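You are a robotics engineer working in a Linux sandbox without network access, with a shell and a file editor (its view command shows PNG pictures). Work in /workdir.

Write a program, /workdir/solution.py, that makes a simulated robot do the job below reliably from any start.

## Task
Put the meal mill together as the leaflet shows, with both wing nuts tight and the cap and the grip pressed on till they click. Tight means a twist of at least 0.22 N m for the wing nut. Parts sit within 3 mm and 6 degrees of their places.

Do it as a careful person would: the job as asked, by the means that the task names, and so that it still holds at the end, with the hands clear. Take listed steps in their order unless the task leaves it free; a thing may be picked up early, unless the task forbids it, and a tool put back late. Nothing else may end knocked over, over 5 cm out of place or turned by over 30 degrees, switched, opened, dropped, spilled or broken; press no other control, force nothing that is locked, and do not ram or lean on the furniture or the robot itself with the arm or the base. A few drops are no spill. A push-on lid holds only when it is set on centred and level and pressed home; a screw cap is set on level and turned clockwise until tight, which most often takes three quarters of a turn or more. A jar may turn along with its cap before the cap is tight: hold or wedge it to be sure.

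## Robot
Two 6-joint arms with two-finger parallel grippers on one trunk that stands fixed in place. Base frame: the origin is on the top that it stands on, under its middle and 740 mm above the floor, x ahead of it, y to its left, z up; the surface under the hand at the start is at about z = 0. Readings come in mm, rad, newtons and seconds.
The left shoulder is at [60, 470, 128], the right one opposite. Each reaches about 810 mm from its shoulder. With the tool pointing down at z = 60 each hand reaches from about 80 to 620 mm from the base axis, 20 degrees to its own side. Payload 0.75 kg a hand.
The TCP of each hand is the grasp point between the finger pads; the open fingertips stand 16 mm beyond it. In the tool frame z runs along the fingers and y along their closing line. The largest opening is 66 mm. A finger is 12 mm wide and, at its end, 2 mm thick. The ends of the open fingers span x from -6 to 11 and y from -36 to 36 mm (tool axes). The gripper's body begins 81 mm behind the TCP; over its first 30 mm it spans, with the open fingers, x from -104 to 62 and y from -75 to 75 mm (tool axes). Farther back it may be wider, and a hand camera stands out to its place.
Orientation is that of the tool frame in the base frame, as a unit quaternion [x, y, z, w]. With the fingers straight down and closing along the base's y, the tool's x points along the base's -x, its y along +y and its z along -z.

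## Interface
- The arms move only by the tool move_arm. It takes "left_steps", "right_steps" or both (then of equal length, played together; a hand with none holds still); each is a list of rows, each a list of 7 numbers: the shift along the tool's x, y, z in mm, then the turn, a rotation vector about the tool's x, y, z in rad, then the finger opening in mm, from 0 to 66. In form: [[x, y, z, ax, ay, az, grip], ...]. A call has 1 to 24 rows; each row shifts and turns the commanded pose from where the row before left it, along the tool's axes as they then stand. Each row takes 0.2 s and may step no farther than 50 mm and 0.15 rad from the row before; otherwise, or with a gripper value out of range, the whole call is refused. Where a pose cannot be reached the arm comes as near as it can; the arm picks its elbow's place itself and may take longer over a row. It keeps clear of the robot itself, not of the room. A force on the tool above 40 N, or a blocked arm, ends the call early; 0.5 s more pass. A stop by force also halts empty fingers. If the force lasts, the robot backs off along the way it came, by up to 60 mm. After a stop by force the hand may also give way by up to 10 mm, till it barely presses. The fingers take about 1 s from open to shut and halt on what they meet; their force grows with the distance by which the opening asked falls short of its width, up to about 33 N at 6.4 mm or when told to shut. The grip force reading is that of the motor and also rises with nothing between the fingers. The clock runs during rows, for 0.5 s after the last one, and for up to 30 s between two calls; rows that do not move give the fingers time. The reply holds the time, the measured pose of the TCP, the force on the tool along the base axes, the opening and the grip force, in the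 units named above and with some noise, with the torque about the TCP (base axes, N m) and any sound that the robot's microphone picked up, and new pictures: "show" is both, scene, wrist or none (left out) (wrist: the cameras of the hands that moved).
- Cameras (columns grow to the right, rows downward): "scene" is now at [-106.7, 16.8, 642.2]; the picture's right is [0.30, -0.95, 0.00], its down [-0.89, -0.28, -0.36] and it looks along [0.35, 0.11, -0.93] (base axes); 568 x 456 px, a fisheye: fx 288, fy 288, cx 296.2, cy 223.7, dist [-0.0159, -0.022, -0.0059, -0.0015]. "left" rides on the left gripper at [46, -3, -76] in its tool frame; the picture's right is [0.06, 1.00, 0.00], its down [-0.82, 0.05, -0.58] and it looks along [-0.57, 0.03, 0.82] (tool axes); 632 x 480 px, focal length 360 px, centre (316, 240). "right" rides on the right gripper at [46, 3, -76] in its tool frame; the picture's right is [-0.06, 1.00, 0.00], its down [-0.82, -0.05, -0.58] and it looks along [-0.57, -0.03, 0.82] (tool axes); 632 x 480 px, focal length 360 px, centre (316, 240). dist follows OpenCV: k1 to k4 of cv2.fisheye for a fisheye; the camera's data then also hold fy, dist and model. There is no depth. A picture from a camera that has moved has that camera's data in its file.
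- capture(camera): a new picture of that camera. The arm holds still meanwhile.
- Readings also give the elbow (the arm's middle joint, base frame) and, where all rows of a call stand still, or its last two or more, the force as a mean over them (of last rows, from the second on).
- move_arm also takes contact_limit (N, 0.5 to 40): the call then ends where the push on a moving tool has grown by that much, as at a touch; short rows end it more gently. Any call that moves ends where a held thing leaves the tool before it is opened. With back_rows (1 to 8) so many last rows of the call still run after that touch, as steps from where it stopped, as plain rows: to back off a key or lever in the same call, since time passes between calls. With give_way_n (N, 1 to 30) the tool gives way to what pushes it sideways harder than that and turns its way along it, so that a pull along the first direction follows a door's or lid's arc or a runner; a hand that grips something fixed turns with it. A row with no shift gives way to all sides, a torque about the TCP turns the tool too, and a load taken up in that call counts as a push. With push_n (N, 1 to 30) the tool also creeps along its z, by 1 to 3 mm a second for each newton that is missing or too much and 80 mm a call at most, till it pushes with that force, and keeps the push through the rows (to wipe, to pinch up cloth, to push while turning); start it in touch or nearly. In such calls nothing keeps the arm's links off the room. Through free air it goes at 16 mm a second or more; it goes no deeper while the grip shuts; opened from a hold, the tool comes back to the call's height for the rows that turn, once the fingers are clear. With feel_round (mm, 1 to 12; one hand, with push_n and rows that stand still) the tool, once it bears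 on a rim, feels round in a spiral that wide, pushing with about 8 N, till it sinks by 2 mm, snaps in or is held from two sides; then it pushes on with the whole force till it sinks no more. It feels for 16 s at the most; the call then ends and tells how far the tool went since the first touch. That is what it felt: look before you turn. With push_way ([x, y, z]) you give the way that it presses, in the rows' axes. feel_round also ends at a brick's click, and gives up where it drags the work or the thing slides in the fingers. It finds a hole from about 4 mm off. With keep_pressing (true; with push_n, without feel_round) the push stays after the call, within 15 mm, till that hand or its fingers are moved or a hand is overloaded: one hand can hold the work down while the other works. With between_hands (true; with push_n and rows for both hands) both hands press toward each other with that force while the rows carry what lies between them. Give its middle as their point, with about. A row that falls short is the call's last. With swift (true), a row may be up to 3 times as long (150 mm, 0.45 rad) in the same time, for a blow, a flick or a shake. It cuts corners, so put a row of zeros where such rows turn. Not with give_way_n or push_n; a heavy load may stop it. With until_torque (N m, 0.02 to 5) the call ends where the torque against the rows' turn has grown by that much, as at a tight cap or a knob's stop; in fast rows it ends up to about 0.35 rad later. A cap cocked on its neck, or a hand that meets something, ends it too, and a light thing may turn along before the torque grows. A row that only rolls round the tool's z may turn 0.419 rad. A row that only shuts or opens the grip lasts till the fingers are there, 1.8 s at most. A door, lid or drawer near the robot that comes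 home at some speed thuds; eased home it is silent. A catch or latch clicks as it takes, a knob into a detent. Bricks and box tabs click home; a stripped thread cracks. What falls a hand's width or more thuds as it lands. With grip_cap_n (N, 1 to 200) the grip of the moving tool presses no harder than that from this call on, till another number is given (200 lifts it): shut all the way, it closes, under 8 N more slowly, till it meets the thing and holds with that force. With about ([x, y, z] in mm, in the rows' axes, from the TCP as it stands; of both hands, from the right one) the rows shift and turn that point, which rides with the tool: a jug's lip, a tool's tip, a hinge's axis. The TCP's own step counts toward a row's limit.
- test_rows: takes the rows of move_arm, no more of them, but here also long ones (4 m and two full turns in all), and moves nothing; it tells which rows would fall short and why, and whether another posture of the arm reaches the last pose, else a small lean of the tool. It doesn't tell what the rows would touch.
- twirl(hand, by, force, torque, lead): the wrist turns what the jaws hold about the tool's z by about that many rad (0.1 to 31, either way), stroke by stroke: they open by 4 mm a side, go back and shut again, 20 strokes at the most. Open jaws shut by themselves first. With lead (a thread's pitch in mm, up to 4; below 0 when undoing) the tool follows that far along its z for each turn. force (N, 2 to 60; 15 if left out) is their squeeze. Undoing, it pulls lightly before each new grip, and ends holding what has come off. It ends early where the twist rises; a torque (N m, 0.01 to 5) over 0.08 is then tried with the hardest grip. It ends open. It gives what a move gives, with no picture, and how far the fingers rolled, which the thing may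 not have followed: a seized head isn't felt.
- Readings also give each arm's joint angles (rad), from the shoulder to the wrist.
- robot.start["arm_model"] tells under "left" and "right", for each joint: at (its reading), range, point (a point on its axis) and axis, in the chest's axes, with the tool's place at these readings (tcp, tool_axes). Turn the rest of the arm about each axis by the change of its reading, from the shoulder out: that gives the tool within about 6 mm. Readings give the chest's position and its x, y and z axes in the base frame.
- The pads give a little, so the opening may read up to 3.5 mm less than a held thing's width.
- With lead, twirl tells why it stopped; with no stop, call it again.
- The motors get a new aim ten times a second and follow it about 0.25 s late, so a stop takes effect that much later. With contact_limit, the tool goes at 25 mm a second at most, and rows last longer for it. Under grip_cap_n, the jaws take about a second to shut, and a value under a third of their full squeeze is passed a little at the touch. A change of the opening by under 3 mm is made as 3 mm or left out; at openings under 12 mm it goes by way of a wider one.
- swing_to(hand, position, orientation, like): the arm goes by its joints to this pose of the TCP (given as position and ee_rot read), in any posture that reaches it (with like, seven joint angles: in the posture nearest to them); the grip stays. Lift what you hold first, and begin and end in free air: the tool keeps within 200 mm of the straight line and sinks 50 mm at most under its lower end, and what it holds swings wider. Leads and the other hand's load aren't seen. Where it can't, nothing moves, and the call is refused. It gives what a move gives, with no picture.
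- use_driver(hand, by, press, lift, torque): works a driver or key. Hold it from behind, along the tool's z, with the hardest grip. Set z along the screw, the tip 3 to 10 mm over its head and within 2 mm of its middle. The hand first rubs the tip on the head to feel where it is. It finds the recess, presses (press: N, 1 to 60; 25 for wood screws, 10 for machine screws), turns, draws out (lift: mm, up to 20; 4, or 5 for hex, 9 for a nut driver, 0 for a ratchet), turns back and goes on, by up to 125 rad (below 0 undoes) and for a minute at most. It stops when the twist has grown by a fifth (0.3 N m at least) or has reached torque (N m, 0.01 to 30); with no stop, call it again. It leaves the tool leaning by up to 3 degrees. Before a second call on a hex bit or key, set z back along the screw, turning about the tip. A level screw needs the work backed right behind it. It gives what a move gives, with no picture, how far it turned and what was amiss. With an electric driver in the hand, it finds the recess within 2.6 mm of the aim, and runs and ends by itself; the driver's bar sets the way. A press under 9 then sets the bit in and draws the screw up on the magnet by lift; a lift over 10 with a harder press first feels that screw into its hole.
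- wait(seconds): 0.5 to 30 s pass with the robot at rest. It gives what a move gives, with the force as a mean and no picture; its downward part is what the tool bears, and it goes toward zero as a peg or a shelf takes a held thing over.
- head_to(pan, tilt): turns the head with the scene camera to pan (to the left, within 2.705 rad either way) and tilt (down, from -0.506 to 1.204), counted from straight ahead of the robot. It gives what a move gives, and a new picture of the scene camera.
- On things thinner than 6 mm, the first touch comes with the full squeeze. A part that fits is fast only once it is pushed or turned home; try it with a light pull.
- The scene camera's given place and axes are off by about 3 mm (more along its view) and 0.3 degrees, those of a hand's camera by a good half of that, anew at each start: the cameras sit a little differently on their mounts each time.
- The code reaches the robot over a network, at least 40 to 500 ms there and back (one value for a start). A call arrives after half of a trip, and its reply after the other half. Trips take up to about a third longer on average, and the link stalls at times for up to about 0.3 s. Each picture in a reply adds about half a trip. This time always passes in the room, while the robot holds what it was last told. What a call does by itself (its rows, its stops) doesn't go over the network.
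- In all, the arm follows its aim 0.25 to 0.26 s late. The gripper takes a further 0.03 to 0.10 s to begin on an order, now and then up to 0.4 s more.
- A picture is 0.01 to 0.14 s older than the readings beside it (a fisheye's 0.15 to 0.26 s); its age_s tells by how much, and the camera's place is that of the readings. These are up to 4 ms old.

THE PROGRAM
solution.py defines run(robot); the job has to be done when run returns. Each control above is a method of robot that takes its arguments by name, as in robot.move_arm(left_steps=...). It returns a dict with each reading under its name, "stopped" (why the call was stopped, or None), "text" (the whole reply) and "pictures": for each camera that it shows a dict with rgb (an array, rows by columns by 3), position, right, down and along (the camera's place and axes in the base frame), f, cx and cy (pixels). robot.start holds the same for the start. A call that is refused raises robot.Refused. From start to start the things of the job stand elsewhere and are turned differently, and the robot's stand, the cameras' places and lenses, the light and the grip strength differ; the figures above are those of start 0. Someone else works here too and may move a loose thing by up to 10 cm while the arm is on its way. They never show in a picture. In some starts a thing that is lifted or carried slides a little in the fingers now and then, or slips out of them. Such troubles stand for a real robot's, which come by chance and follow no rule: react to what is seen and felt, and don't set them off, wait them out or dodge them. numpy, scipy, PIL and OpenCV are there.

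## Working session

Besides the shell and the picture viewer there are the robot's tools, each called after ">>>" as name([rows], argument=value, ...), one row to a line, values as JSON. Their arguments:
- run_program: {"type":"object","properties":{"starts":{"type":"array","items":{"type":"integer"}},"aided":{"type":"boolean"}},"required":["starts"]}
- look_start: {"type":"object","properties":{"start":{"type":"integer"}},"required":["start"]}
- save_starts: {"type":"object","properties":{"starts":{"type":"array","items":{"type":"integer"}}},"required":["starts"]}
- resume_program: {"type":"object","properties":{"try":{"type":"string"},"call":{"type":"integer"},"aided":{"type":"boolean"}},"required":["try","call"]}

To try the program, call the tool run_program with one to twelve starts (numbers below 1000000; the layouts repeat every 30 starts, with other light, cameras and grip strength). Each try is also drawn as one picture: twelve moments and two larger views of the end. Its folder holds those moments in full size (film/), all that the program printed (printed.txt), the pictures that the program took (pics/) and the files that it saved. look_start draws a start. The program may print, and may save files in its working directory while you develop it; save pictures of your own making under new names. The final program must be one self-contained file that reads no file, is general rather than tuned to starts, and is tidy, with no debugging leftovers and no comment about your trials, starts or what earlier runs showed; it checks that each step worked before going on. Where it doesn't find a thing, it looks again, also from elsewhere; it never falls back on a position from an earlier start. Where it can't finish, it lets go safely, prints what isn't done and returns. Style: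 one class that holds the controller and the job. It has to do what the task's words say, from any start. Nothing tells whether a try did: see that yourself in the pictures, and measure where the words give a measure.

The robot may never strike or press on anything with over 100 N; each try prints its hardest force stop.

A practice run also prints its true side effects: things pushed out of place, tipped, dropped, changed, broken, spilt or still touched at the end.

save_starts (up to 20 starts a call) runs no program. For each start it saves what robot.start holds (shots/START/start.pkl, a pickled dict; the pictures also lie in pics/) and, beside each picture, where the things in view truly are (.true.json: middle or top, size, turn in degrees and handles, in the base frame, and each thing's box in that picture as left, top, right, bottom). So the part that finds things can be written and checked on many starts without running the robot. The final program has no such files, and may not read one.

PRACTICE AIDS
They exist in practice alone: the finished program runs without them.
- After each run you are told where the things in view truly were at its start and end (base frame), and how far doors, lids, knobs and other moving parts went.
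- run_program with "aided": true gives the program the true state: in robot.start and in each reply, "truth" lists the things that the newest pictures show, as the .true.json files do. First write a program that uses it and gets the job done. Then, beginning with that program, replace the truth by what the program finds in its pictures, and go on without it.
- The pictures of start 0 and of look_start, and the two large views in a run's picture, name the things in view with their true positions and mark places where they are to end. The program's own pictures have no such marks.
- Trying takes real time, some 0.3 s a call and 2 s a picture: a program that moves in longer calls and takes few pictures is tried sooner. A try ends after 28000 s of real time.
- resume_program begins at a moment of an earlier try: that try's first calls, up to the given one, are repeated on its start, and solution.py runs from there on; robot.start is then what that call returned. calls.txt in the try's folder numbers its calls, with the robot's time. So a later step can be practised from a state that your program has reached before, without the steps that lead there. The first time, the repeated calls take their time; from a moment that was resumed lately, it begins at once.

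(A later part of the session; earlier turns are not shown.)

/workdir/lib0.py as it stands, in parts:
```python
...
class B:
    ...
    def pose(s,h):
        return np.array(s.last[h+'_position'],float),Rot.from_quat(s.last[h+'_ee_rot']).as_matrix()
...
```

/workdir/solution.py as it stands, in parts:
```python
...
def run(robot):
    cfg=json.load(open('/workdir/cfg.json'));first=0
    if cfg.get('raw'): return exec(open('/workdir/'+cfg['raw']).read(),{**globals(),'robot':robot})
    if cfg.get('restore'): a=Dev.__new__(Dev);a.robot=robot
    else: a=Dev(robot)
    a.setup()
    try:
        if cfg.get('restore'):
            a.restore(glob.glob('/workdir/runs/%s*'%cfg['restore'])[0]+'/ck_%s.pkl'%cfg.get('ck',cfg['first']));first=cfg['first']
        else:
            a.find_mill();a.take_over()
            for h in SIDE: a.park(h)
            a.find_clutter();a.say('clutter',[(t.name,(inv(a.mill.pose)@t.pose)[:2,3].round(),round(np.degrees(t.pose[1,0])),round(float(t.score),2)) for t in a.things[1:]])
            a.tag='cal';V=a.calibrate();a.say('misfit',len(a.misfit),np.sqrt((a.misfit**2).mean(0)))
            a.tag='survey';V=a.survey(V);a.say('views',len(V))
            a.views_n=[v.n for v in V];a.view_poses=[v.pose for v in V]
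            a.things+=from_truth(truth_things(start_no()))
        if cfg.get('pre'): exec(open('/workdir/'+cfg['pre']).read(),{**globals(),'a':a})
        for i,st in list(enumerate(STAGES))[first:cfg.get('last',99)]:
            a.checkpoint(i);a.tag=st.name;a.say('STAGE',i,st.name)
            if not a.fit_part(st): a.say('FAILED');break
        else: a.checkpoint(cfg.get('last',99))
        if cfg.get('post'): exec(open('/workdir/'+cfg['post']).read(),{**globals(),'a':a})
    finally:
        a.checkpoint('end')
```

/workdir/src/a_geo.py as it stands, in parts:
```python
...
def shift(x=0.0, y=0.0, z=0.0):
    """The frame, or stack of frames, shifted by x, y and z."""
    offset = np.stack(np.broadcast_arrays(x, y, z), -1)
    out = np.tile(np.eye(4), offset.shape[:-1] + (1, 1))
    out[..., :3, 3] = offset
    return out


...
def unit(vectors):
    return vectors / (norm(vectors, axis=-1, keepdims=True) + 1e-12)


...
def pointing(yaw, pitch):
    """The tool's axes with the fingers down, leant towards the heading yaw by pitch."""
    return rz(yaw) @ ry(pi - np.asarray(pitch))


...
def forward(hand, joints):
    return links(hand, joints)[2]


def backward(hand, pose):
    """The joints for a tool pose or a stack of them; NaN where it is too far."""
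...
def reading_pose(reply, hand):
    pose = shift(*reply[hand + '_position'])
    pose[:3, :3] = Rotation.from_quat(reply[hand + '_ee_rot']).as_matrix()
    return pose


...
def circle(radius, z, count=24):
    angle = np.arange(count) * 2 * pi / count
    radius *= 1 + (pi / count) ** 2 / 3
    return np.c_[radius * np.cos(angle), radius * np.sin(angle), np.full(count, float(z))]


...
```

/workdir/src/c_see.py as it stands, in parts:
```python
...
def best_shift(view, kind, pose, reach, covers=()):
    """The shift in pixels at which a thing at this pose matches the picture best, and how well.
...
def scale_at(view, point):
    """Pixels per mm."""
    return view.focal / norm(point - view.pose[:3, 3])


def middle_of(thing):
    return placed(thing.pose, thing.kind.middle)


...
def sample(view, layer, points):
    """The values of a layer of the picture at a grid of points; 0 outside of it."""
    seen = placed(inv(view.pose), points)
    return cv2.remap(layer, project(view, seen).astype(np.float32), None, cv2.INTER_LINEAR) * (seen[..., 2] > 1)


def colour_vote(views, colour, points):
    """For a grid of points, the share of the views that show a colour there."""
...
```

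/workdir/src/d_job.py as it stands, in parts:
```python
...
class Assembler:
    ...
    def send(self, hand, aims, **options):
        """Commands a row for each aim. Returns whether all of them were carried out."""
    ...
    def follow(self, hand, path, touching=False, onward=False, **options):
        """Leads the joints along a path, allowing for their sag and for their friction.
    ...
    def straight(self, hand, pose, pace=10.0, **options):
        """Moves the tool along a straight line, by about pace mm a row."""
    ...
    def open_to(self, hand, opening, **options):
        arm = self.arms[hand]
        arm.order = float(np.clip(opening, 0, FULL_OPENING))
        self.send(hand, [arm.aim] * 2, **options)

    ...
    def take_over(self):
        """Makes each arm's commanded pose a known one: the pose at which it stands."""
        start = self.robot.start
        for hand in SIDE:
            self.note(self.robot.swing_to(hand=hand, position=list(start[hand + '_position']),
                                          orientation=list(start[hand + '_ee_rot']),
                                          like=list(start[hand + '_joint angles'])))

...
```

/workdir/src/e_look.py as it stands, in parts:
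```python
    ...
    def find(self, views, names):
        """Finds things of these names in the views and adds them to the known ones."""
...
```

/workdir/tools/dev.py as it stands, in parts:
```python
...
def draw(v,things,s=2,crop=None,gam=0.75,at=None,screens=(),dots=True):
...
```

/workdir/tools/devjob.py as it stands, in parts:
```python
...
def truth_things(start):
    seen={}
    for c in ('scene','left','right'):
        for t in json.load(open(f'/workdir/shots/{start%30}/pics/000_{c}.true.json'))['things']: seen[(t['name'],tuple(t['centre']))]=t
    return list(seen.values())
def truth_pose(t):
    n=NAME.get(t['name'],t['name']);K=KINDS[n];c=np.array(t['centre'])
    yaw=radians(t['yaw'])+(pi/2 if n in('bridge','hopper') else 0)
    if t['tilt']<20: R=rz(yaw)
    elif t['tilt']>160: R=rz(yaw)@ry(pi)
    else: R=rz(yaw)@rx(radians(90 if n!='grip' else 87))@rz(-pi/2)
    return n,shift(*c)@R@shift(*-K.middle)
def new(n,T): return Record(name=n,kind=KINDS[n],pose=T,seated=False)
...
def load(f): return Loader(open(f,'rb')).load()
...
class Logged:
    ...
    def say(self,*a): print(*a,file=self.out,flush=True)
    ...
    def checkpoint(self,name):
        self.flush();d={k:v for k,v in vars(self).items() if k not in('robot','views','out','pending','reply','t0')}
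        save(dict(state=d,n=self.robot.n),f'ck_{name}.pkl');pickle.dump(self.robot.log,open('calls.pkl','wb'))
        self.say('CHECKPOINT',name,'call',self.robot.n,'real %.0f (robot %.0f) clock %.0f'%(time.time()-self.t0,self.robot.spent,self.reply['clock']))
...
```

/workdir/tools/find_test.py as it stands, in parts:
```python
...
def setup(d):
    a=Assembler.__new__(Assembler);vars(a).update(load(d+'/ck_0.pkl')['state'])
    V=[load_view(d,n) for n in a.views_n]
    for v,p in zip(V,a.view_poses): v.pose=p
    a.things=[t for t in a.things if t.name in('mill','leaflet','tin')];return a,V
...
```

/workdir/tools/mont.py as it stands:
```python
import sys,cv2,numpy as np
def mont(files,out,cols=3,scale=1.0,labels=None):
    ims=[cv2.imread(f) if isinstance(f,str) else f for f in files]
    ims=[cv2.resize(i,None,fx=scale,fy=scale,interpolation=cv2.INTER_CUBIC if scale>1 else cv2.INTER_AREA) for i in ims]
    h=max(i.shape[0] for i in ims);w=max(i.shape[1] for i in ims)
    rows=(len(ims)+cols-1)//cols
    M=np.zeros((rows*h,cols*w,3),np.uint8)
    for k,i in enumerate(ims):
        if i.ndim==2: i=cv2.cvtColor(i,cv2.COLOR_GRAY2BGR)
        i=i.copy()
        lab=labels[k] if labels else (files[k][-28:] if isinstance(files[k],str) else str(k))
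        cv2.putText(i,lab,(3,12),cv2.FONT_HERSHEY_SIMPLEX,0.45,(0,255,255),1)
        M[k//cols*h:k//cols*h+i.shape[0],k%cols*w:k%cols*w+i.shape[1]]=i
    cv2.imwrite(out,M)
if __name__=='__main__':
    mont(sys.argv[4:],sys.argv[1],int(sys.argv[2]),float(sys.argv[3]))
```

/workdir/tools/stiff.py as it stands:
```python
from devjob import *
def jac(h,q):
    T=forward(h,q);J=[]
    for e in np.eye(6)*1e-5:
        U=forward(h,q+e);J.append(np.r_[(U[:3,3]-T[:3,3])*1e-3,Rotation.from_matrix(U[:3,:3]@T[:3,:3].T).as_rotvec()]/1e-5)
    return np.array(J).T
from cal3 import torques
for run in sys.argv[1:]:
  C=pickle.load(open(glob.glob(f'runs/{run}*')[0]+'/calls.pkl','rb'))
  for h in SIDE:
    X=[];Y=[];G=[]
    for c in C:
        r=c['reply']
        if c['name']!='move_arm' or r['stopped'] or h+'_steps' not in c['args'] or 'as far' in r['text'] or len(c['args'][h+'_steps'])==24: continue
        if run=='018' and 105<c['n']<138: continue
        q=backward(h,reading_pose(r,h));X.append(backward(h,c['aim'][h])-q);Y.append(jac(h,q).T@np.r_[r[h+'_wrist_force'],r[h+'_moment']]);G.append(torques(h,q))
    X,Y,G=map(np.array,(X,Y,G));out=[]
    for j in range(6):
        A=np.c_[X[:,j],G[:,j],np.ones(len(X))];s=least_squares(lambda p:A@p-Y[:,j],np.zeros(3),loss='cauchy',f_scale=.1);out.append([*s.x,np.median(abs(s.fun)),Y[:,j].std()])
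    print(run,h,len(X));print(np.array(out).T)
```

```bash
cd /workdir; cat tools/cal3.py | head -20; python tools/stiff.py 018 020 022 024 026 2>&1 | tail -62
```

```text
from devjob import *
def torques(hand,q):
    side=SIDE[hand];e,w,t=links(hand,q);S=SHOULDER[hand]
    A=[np.array([0,0,side]),e[:3,1],e[:3,1],w[:3,0]*side,(w@rx(side*q[3]))[:3,1],t[:3,2]*side];P=[S,S,e[:3,3],w[:3,3],w[:3,3],w[:3,3]]
    pts=[(0.8,S*.3+e[:3,3]*.7,2),(0.75,e[:3,3]*.45+w[:3,3]*.55,3),(0.8,placed(t,(-10,0,-110.)),6)]
    return np.array([sum(np.cross(p-P[j],[0,0,-9.81e-3*m])@A[j] for m,p,n in pts if j<n) for j in range(6)])
def gather(run):
    run=glob.glob(f'/workdir/runs/{run}*')[0]
    if os.path.exists(run+'/obs.pkl'): return pickle.load(open(run+'/obs.pkl','rb'))
    S=load(run+'/ck_0.pkl')['state'];mill=S['mill'];O=[];calls=pickle.load(open(run+'/calls.pkl','rb'))
    for f in sorted(glob.glob(run+'/v/*.pkl'))[:32]:
        v=load_view(run,int(f[-8:-4]))
        if v.camera=='scene': continue
        refine([v],[mill],[loose(v,(30,30,30,.2,.2,.2),mill.pose@shift(z=70))],(8,5,3,2,2))
        c=[c for c in calls if c['n']<v.n][-1]
        if mill.fit>0.4 and mill.count>300: O.append(dict(h=v.camera,q=v.joints,seen=inv(v.pose)@mill.pose,tag=v.tag,n=v.n,count=mill.count,lens=S['arms'][v.camera].lens,way=c['way'][v.camera],M=mill.pose))
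    pickle.dump(O,open(run+'/obs.pkl','wb'));return O
def fit(O,terms,train,W=dict(off=.06*.3,mount=.06,flex=.05,lash=.2,fric=.2,gain=.1,base=.2)):
    tau=[torques(o['h'],o['q']) for o in O];sc=np.array([1,1,1,1e-3,1e-3,1e-3]);mid=shift(z=70)
    def errs(x,idx):
018 left 21
[[-16.32  12.64  -3.61  13.89  -4.92  -7.33]
 [  0.5    0.03   4.11   0.86  -2.81  -1.19]
 [  0.12   0.03 -12.85   0.07  -0.5    0.02]
 [  0.15   0.27   1.29   0.09   1.62   0.03]
 [  0.36   0.54   1.89   0.17   1.43   0.09]]
018 right 128
[[ 3.99  0.16 -0.48 -8.29  2.94 -1.23]
 [-3.69  0.01 -0.14 -0.61 -0.9  -3.49]
 [-0.04 -0.15 -0.47 -0.04 -0.12 -0.  ]
 [ 0.27  0.62  1.18  0.16  0.53  0.06]
 [ 0.67  2.43  2.11  0.7   1.18  0.08]]
020 left 58
[[ -36.56   -3.21 -154.33    5.86  -39.15   -7.59]
 [  -3.99   -0.05   -1.37   -0.18   -1.07   -0.28]
 [   0.17   -0.01    3.35   -0.05    0.13    0.02]
 [   0.24    0.8     0.7     0.13    0.6     0.03]
 [   0.42    1.55    1.89    0.2     1.09    0.06]]
020 right 140
[[-45.33 -40.11 -94.15 -11.75  12.72  -5.96]
 [ -3.99  -0.1   -0.3   -0.53  -0.42   3.45]
 [ -0.07  -0.47  -0.51   0.09  -0.12  -0.02]
 [  0.27   0.5    0.7    0.14   0.74   0.04]
 [  0.66   1.06   1.79   0.31   1.32   0.07]]
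022 left 134
[[-31.68 -31.09 -15.47   7.41 -16.31  -4.24]
 [ -3.85  -0.07  -0.52  -0.16  -0.72  -0.09]
 [ -0.16  -0.54   0.69  -0.04   0.    -0.01]
 [  0.29   0.36   1.05   0.1    0.78   0.04]
 [  0.53   0.85   1.6    0.17   1.31   0.06]]
022 right 38
[[ 15.58 -28.43  45.39 -16.48  -9.65  -7.17]
 [  0.    -0.09  -1.02  -0.95  -0.13   3.4 ]
 [ -0.2    0.61   2.5    0.16  -0.08  -0.02]
 [  0.28   0.39   0.58   0.08   1.43   0.02]
 [  0.4    1.18   1.72   0.19   1.44   0.06]]
024 left 88
[[-37.62   0.74 -11.15   2.83  -5.42  -5.57]
 [  9.03   0.02  -0.23  -0.19  -0.64  -0.37]
 [ -0.02  -0.64   0.05  -0.05   0.05   0.  ]
 [  0.27   0.28   1.48   0.08   0.86   0.03]
 [  0.57   0.82   1.68   0.14   1.43   0.05]]
024 right 13
[[  -8.52 -171.5   -42.66  -10.17   -2.48   -5.46]
 [   0.     -0.32    2.43   -0.41    1.03    8.12]
 [  -0.02    0.86   -8.46    0.24   -0.2     0.01]
 [   0.09    0.38    1.38    0.09    0.19    0.02]
 [   0.3     1.64    1.59    0.25    0.9     0.07]]
026 left 3
[[  -10.22    10.16 -7335.42    27.63  -412.82     6.93]
 [   55.6     -0.09  -221.49    -0.47    -2.28   187.45]
 [    0.21     0.2    647.97    -0.       2.71    -0.07]
 [    0.       0.       0.       0.       0.       0.  ]
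 [    0.63     0.15     1.16     0.06     0.86     0.05]]
026 right 40
[[-24.25  -7.31 -38.   -11.9   15.97 -10.77]
 [ 14.46   0.09   3.36  -0.84 -20.93  -3.66]
 [ -0.01  -0.12 -13.46   0.19  -1.36  -0.02]
 [  0.22   0.86   1.91   0.12   1.05   0.04]
 [  0.36   2.01   2.21   0.15   1.75   0.08]]
```

```bash
cd /workdir; cat > /tmp/k.py <<'E'
import sys;sys.path[:0]=['/workdir/tools']
from devjob import *
def jac(h,q):
    T=forward(h,q);J=[]
    for e in np.eye(6)*1e-5:
        U=forward(h,q+e);J.append(np.r_[(U[:3,3]-T[:3,3])*1e-3,Rotation.from_matrix(U[:3,:3]@T[:3,:3].T).as_rotvec()]/1e-5)
    return np.array(J).T
C=pickle.load(open(glob.glob('runs/018*')[0]+'/calls.pkl','rb'))
for c in C:
    if 100<c['n']<140 and c['name']=='move_arm':
        h='left' if 'left_steps' in c['args'] else 'right';r=c['reply'];q=backward(h,reading_pose(r,h))
        print(c['n'],{k:v for k,v in c['args'].items() if 'steps' not in k},(r['stopped'] or '')[:20],((backward(h,c['aim'][h])-q)*1e3).round(0),(jac(h,q).T@np.r_[r[h+'_wrist_force'],r[h+'_moment']]).round(2),r[h+'_wrist_force'])
E
python /tmp/k.py
```

```text
102 {}  [ -5. -32.  -3.  -3.  -6.   5.] [ 0.74 -0.28 -2.11  0.11 -1.89 -0.05] [3.9, 8.8, 2.5]
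103 {}  [ -7. -36.  -6.   3.  -0.   1.] [ 0.05  0.04 -2.73 -0.22 -2.69 -0.1 ] [7.3, 11.5, 2.5]
104 {}  [ -6. -37.  -8.  -1.  -1.   6.] [ 0.55 -0.06 -2.56  0.02 -2.43 -0.05] [5.8, 11.1, 2.6]
105 {}  [ -4. -29.  -7.  -5.  -1.   2.] [ 0.24 -0.89 -2.87 -0.06 -2.17 -0.08] [5.7, 9.7, 4.0]
106 {'push_n': 9.0, 'feel_round': 3.0, 'push_way': [np.float64(-0.22629127473763733), np.float64(0.019847375029464053), np.float64(0.9738574539849553)]}  [ -9.  14. -96.  14.  94. -38.] [-0.17 -5.55 -4.17 -0.61 -0.88  0.1 ] [1.3, 2.0, 11.2]
107 {}  [ -2.  15. -78.  21.  90. -37.] [-0.64 -6.91 -3.56 -0.72  0.22  0.07] [-1.6, -4.5, 12.2]
108 {}  [  9.  21. -82.  20. 100. -41.] [-1.48 -7.25 -4.24 -1.11 -0.22  0.05] [0.9, -3.6, 13.2]
109 {}  [  9.  21. -85.  19. 110. -41.] [ 0.71 -1.01 -2.28  0.14 -1.46 -0.02] [2.8, 6.8, 3.1]
110 {}  [ -24.   17. -142.    7.   93.  -41.] [-0.94  1.87  1.06 -0.24 -0.07 -0.04] [2.2, -0.2, -3.7]
112 {}  [-35.  -7. -86.  -4.  71. -51.] [ 0.93  0.12 -1.86  0.07 -1.27 -0.09] [4.8, 4.8, -0.1]
114 {}  [-144.   -7.  -41.  173.   21.  808.] [ 0.34 -0.25 -1.36  0.07 -0.68 -0.14] [3.4, 1.9, 0.3]
115 {}  [-20.  -7. -87. -32.  90.  39.] [ 0.08 -0.29 -1.26  0.05 -0.55 -0.12] [3.3, 0.9, 0.5]
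116 {}  [-10.  -4. -83. -41.  90.  42.] [-0.22 -0.55 -0.13 -0.12  0.18 -0.08] [-0.6, -1.2, 1.9]
118 {}  [-11. -13. -70. -40.  85.  36.] [-0.17 -0.81 -0.71 -0.16 -0.05 -0.15] [0.7, -0.8, 2.4]
119 {}  [-12. -14. -75. -44.  91.  34.] [-0.43 -0.93 -0.24 -0.06  0.24  0.07] [-0.8, -1.5, 3.4]
120 {}  [-14. -18. -73. -48.  90.  35.] [-0.42 -0.58 -0.36 -0.1  -0.1   0.04] [0.1, -1.1, 1.6]
121 {}  [-14. -13. -79. -45. 101.  26.] [-0.25 -0.89 -0.83 -0.02 -0.12 -0.  ] [0.9, -0.5, 2.6]
122 {}  [-14. -18. -77. -45.  92.  29.] [-0.44 -0.38  0.8  -0.22  0.43  0.02] [-3.0, -2.4, 1.8]
123 {}  [-18. -23. -92. -34.  91.  21.] [ 0.05  1.49  0.94 -0.2  -0.16 -0.1 ] [0.5, 0.1, -4.9]
125 {}  [  279.   516.  -461.  -808.   -83. -1976.] [ 0.35  0.26  1.92 -0.28  0.98  0.08] [-2.2, -5.1, -1.5]
126 {}  [ -15.   24.  -69.  -73.   28. -257.] [-0.87  0.63  2.42  0.15  1.52  0.15] [0.0, -7.2, -0.3]
127 {}  [-24. -29. -37.  13.  47. -58.] [-0.69  0.41  2.13  0.29  1.42  0.15] [-0.5, -6.7, 0.3]
128 {}  [-34. -34.  -9.  23.  45. -64.] [ 0.26 -1.82 -1.2  -0.2  -0.02  0.09] [-0.7, 0.6, 4.0]
129 {}  [-39. -55. -13.  23.  53. -57.] [ 0.93 -1.03 -2.73 -0.09 -1.49  0.06] [-0.4, 7.5, 0.5]
131 {}  [-43. -26. -36.  14.  64. -51.] [ 0.84 -0.4   1.66  0.33  1.29  0.07] [-3.6, -6.1, 2.3]
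132 {}  [-42. -25. -36.   9.  64. -47.] [ 1.02 -0.45  1.53  0.35  1.12  0.05] [-3.9, -5.9, 2.1]
133 {}  [-42. -25. -38.  16.  64. -54.] [ 0.76 -0.64  1.79  0.38  1.42  0.13] [-3.9, -7.2, 2.9]
134 {}  [-39. -29. -32.  14.  58. -50.] [ 0.45 -0.39  1.78  0.23  1.34  0.05] [-2.9, -6.8, 2.3]
135 {}  [-37. -31. -33.  15.  57. -48.] [-0.03  0.64  2.8   0.19  1.65  0.08] [-2.3, -8.4, 0.4]
136 {}  [-39. -31. -33.   9.  56. -47.] [ 0.34 -0.8   1.3   0.11  1.26  0.09] [-2.6, -5.8, 3.2]
137 {} stopped in row 14 (r [-165.  -11.  -82.  -54.   23. -100.] [-0.17 -0.1  -0.58  0.08 -0.33  0.14] [0.6, 1.9, -0.1]
138 {} stopped in row 24 (r [-168.    6.  -67.  -91.  -31.  -40.] [-0.36  0.02 -0.62  0.08 -0.49  0.22] [0.9, 2.1, -0.6]
139 {}  [ 0. -1.  2.  0. -0.  2.] [-0.15 -0.07  0.1   0.05  0.16  0.1 ] [0.0, -0.4, 0.4]
```

```bash
cd /workdir; cat > ex/raw.py <<'E'
class Dev(Logged,Assembler): pass
a=Dev(robot);a.setup();a.take_over()
def jac(h,q):
    T=forward(h,q);J=[]
    for e in np.eye(6)*1e-5:
        U=forward(h,q+e);J.append(np.r_[(U[:3,3]-T[:3,3])*1e-3,Rotation.from_matrix(U[:3,:3]@T[:3,:3].T).as_rotvec()]/1e-5)
    return np.array(J).T
for h,xy,hd,pt in (('right',(190,-30),1.3,0),('left',(240,200),-1.0,0.5)):
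    arm=a.arms[h];a.open_to(h,0)
    P=shift(*xy,60)@pointing(hd,pt)
    a.straight(h,shift(z=150)@P,20);a.straight(h,P,20);a.straight(h,shift(z=-35)@P,5)
    a.mark=a.robot.n;a.say('BEGIN',h,a.robot.n)
    A=arm.aim
    for d in [(0,0,-5*i) for i in range(1,10)]+[(x,y,-45) for x,y in ((8,0),(16,0),(0,0),(-16,0),(0,0),(0,12),(0,-12),(0,0))]+[(0,0,-20),(0,0,0),(0,0,30)]:
        ok=a.send(h,[shift(*d)@A]*3);r=a.reply;q=arm.joints
        a.say(d,r[h+'_position'],((backward(h,arm.aim)-q)*1e3).round(0),(jac(h,q).T@np.r_[r[h+'_wrist_force'],0,0,0]).round(2),r[h+'_wrist_force'],r[h+'_moment'])
        if not ok: break
    a.straight(h,shift(z=200)@P,20);a.follow(h,np.linspace(arm.joints,arm.rest,20))
a.checkpoint('end')
E
echo '{"raw":"ex/raw.py"}' > cfg.json; sed -i "s/exec(open('\/workdir\/'+cfg\['raw'\]).read(),{\*\*globals(),'robot':robot})/exec(open('\/workdir\/'+cfg['raw']).read(),{**globals(),'robot':robot})/" solution.py
```

```text
(no output)
```

>>> run_program(starts=[0])

```text
start 0: the program ran to its end; ended at 55 s after 24 calls; force stops 2, the hardest at 72 N; side effects: none; picture: runs/027_start0/film.png
truly, at the start (base frame, mm): meal pan middle [182.0, -166.0, 17.0], turned -11.0 degrees; mill shaft middle [110.0, 101.0, 104.0], turned -65.0 degrees; cone burr middle [290.0, -228.0, 17.0], turned 63.0 degrees; ring burr middle [52.0, -144.0, 14.0], turned -121.0 degrees; feed worm middle [246.0, -434.0, 16.0], turned 166.0 degrees; hopper middle [395.0, 190.0, 33.0], turned -90.0 degrees; spacer middle [325.0, 68.0, 10.0], turned 69.0 degrees; spacer middle [267.0, 361.0, 22.0], turned 140.0 degrees; bridge middle [547.0, -212.0, 17.0], turned -71.0 degrees; bush middle [209.0, 371.0, 23.0], turned -16.0 degrees; setting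 ring middle [350.0, -308.0, 7.0], turned -178.0 degrees; crank middle [522.0, -38.0, 23.0], turned 129.0 degrees; wing nut middle [158.0, 282.0, 8.0], turned -94.0 degrees; wing nut middle [356.0, 435.0, 8.0], turned 10.0 degrees; crank grip middle [335.0, 342.0, 15.0], turned -82.0 degrees; shaft cap middle [152.0, -295.0, 10.0], turned 66.0 degrees
truly, at the end (base frame, mm): meal pan middle [182.0, -166.0, 17.0], turned -11.0 degrees; mill shaft middle [110.0, 101.0, 104.0], turned -65.0 degrees; cone burr middle [290.0, -228.0, 17.0], turned 63.0 degrees; ring burr middle [52.0, -144.0, 14.0], turned -121.0 degrees; feed worm middle [246.0, -434.0, 16.0], turned 166.0 degrees; hopper middle [395.0, 190.0, 33.0], turned -90.0 degrees; spacer middle [325.0, 68.0, 10.0], turned 69.0 degrees; spacer middle [267.0, 361.0, 22.0], turned 140.0 degrees; bridge middle [547.0, -212.0, 17.0], turned -71.0 degrees; bush middle [209.0, 371.0, 23.0], turned -16.0 degrees; setting ring middle [350.0, -308.0, 7.0], turned -178.0 degrees; crank middle [522.0, -38.0, 23.0], turned 129.0 degrees; wing nut middle [158.0, 282.0, 8.0], turned -94.0 degrees; wing nut middle [356.0, 435.0, 8.0], turned 10.0 degrees; crank grip middle [335.0, 342.0, 15.0], turned -82.0 degrees; shaft cap middle [152.0, -295.0, 10.0], turned 66.0 degrees
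```

```bash
cd /workdir; cat runs/027*/log.txt | sed -E 's/ +/ /g' | cut -c1-170; tail -5 runs/027*/printed.txt
```

```text
BEGIN right 6
(0, 0, -5) [189.6, -29.1, 17.1] [ 1. -12. 4. 1. -5. -2.] [ 0.14 -1.09 -0.72 0.05 -0.06 0. ] [-0.2, 0.4, 2.3] [-0.04, -0.01, -0.01]
(0, 0, -10) [189.7, -28.7, 14.5] [ 1. -10. 8. 1. -12. -2.] [ 0.25 -3.98 -2.77 0.09 -0.36 0. ] [0.0, 1.9, 8.2] [-0.16, 0.0, 0.0]
(0, 0, -15) [189.7, -28.7, 14.5] [ 2. 0. 10. 0. -21. -2.] [ 0.06 -7.15 -3.99 0.02 0.05 0. ] [-0.2, -0.2, 15.6] [-0.38, 0.09, -0.04]
(0, 0, -20) [189.7, -28.8, 14.5] [ 2. 10. 11. -0. -29. 0.] [ 0.04 -9.27 -3.86 0.01 1. 0. ] [-1.5, -4.8, 21.4] [-0.53, 0.13, -0.04]
(0, 0, -25) [189.7, -28.8, 14.6] [ 1. 20. 14. 1. -40. -1.] [ 0.37 -11.75 -4.57 0.13 1.49 0. ] [-2.9, -7.0, 27.4] [-0.71, 0.19, -0.04]
(0, 0, -30) [189.7, -28.9, 14.6] [ 2. 32. 12. -0. -44. 0.] [ -0.2 -14.95 -5.81 -0.08 1.87 0. ] [-2.3, -9.4, 34.9] [-0.84, 0.23, 0.02]
 [13 move_arm] stopped in row 2 (right hand): the force on the tool passed its limit at 47 N (the readings are from after the stop); the commanded pose is now the measure
(0, 0, -35) [186.4, -29.2, 14.5] [0. 0. 0. 0. 0. 0.] [0.29 0.68 1.5 0.11 0.79 0. ] [-1.7, -3.6, -0.5] [0.07, 0.05, -0.09]
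BEGIN left 19
(0, 0, -5) [240.3, 199.6, 21.0] [ 0. 4. 3. -25. -11. 28.] [ 0.47 -2.78 -1.5 0.06 -0.37 0. ] [-2.8, 1.6, 9.5] [0.24, 0.16, 0.03]
(0, 0, -10) [240.1, 199.7, 20.9] [ 2. 24. 2. -45. -21. 49.] [ 0.11 -7.87 -1.3 0.02 0.16 0. ] [-10.0, 14.4, 30.0] [0.56, 0.37, -0.04]
 [22 move_arm] stopped in row 2 (left hand): the force on the tool passed its limit at 72 N (the readings are from after the stop); the commanded pose is now the measured
(0, 0, -15) [239.6, 199.6, 21.5] [0. 0. 0. 0. 0. 0.] [-0.17 -0.09 0.34 -0.02 0.15 0. ] [-0.3, 1.4, 0.7] [-0.07, -0.06, 0.03]
CHECKPOINT end call 24 real 36 (robot 36) clock 55
```

```bash
cd /workdir; cat > /tmp/t.py <<'E'
import sys;sys.path[:0]=['/workdir/tools']
from devjob import *
MM=pickle.load(open('mills.pkl','rb'))
for s in (9,13,28,4,24):
    T=truth_things(s);M=MM[s]
    for t in T:
        if t['name'] in('wing nut','crank grip') or t['tilt']>10: print(s,t['name'],(np.array(t['centre'])-M[:3,3]).round(),t['yaw'],t['tilt'],t['foot_top_z'],t['size'])
R={}
for s in range(30):
    for t in truth_things(s): R.setdefault(t['name'],[]).append(np.array(t['centre'])[:2]-MM[s][:2,3])
for n,v in R.items(): v=np.array(v);print(n,len(v),v.min(0).round(),v.max(0).round())
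E
python /tmp/t.py; python tools/mont.py 2>/dev/null; python - <<'E'
import cv2,numpy as np
ims=[cv2.resize(cv2.imread(f'/workdir/shots/{s}/pics/000_scene.png')[60:320,100:540],None,fx=2,fy=2,interpolation=cv2.INTER_CUBIC) for s in (9,13,28,24)]
cv2.imwrite('/workdir/view/a.png',np.vstack([np.hstack(ims[:2]),np.hstack(ims[2:])]))
E
```

```text
9 wing nut [-207.  278.   20.] -48.0 90 [12.0, 28.0] [38.0, 16.0, 21.0]
9 wing nut [-162.   73.    8.] 165.0 90 [0.0, 16.0] [38.0, 16.0, 21.0]
9 crank grip [ 38. 379.  15.] 68.0 87 [-2.0, 32.0] [31.0, 31.0, 60.0]
13 wing nut [110. 414.   8.] 13.0 90 [0.0, 16.0] [38.0, 16.0, 21.0]
13 wing nut [-72.   9.  16.] -63.0 90 [8.0, 24.0] [38.0, 16.0, 21.0]
13 crank grip [ 41. 406.  15.] -90.0 87 [-2.0, 32.0] [31.0, 31.0, 60.0]
28 wing nut [-77.  61.  16.] 2.0 90 [8.0, 24.0] [38.0, 16.0, 21.0]
28 wing nut [-193.  270.    8.] 121.0 90 [0.0, 16.0] [38.0, 16.0, 21.0]
28 crank grip [108.  10.  15.] -83.0 87 [-2.0, 32.0] [31.0, 31.0, 60.0]
4 spacer [-69. 258.   8.] -173.0 90 [-3.0, 20.0] [18.0, 18.0, 20.0]
4 wing nut [-169.  177.    8.] -99.0 90 [0.0, 16.0] [38.0, 16.0, 21.0]
4 wing nut [-157.  404.    8.] 23.0 90 [0.0, 16.0] [38.0, 16.0, 21.0]
4 crank grip [ 69. 405.  15.] -28.0 87 [-2.0, 32.0] [31.0, 31.0, 60.0]
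24 spacer [-58. 250.   8.] -165.0 90 [-3.0, 20.0] [18.0, 18.0, 20.0]
24 wing nut [-70. 425.   8.] -60.0 90 [0.0, 16.0] [38.0, 16.0, 21.0]
24 wing nut [-195.  173.    8.] 3.0 90 [0.0, 16.0] [38.0, 16.0, 21.0]
24 crank grip [108. 105.  15.] -67.0 87 [-2.0, 32.0] [31.0, 31.0, 60.0]
meal pan 30 [-193. -455.] [208.  81.]
mill shaft 30 [-230.  114.] [-25. 238.]
cone burr 30 [-259. -472.] [236.  73.]
ring burr 30 [-292. -474.] [127.  -9.]
feed worm 30 [-303. -465.] [190.  60.]
hopper 30 [ 36. -24.] [241. 250.]
spacer 58 [-220.  -16.] [115. 452.]
bridge 30 [ -12. -291.] [232. -96.]
bush 30 [-206. -100.] [192. 452.]
setting ring 30 [-316. -465.] [307. -44.]
crank 30 [-183. -412.] [271. 182.]
wing nut 60 [-208.    9.] [118. 462.]
crank grip 30 [-265.   10.] [118. 475.]
shaft cap 28 [-266. -378.] [249.  14.]
peg board 2 [-89. 327.] [-82. 331.]
shaft block 1 [-108.  199.] [-108.  199.]
bridge rest 1 [ 189. -126.] [ 189. -126.]
```

View /workdir/view/a.png

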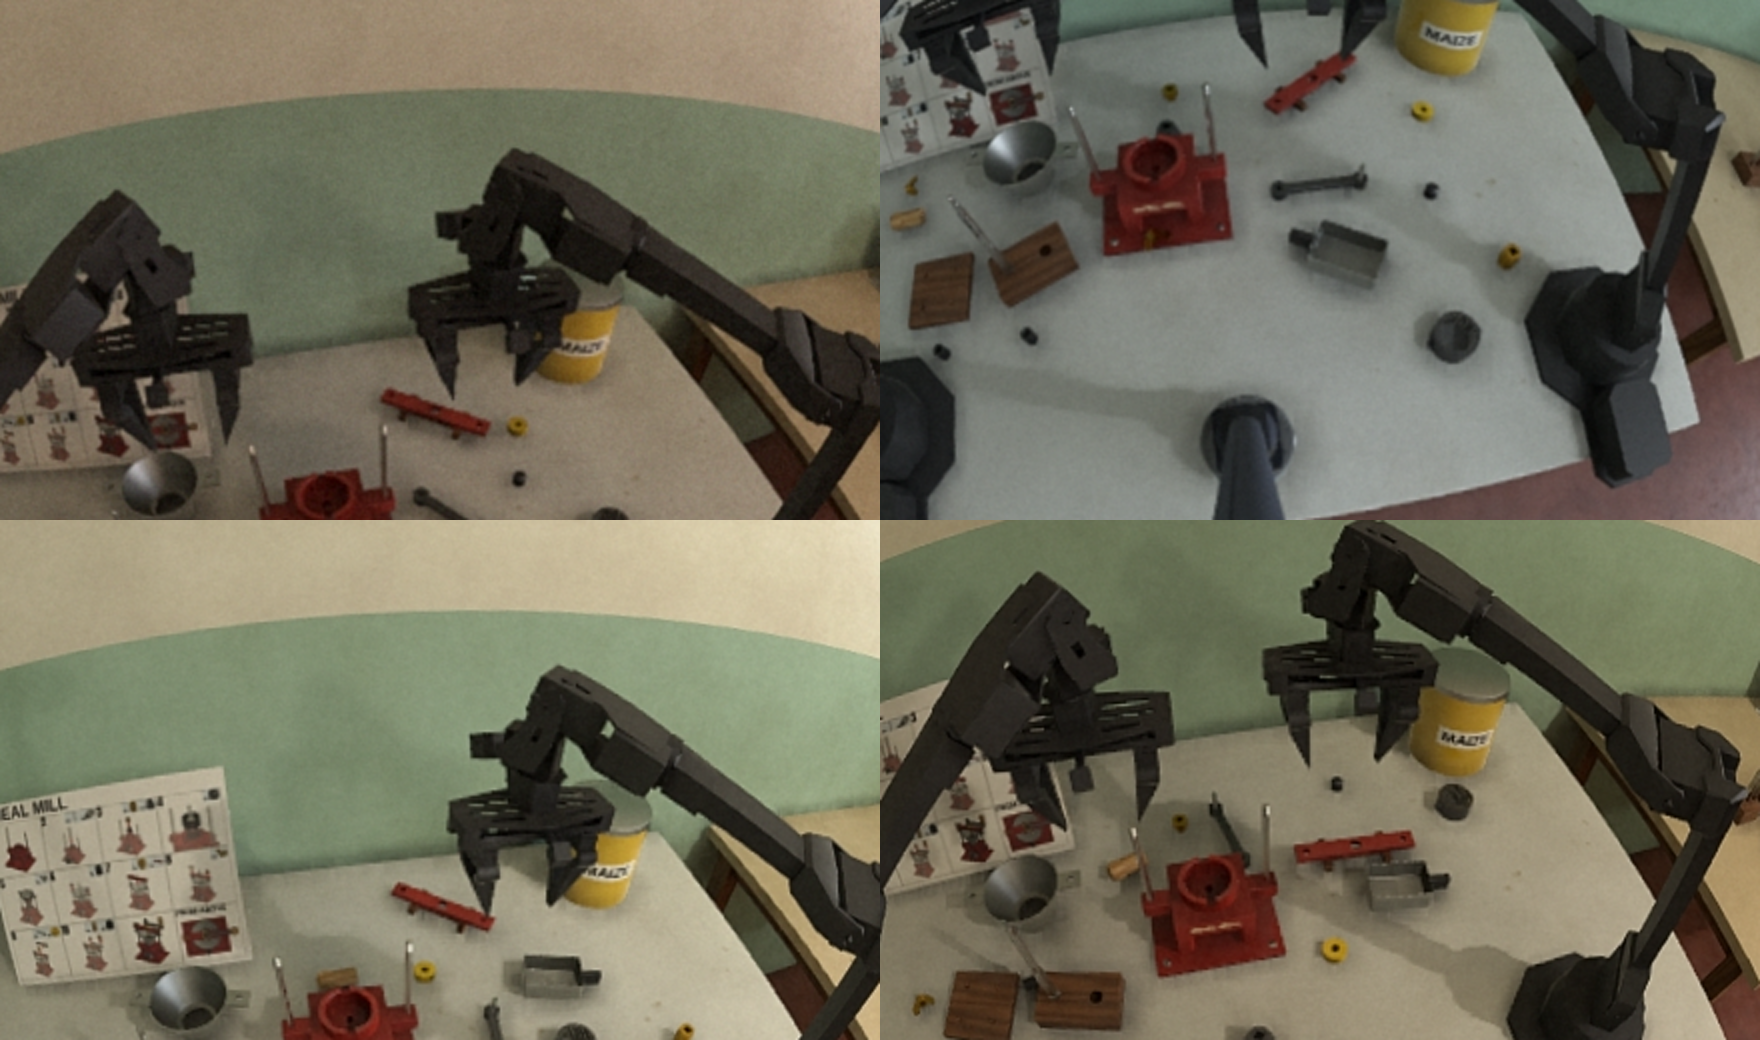

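```bash
cd /workdir; cat > /tmp/t.py <<'E'
import sys;sys.path[:0]=['/workdir/tools']
from find_test import *
ims=[];lab=[]
for d in sorted(glob.glob('/workdir/runs/025*')):
    a,V=setup(d);T=truth_things(int(d.split('start')[-1]));t=[t for t in T if t['name']=='meal pan'][0];n,P=truth_pose(t);th=new(n,P)
    a.find(V,[]);m=middle_of(th);ring=(m+circle(40,0,8))[None]
    mer=[sample(v,v.open,ring).mean()**2*scale_at(v,m)*unit(v.pose[:3,3]-m)[2] for v in V]
    for i in np.argsort(mer)[:-3:-1]:
        v=V[i];ims.append(draw(v,[th],2,300,dots=i==np.argmax(mer)));lab.append('%.2f'%best_shift(v,th.kind,P,4)[1])
    low,high=m-150,m+150
    cells=np.dstack(np.meshgrid(np.arange(low[0],high[0],CELL),np.arange(low[1],high[1],CELL),indexing='ij'))
    for c in('steel','dark'):
        vote=colour_vote(V,c,np.dstack([cells,np.full(cells.shape[:2],15)]));ims.append(cv2.cvtColor(cv2.resize((vote[::-1,::-1]*255).astype(np.uint8),(300,300)),cv2.COLOR_GRAY2BGR));lab.append(c)
mont(ims,'/workdir/view/a.png',4,1,lab)
E
python /tmp/t.py
```

```text
(no output)
```

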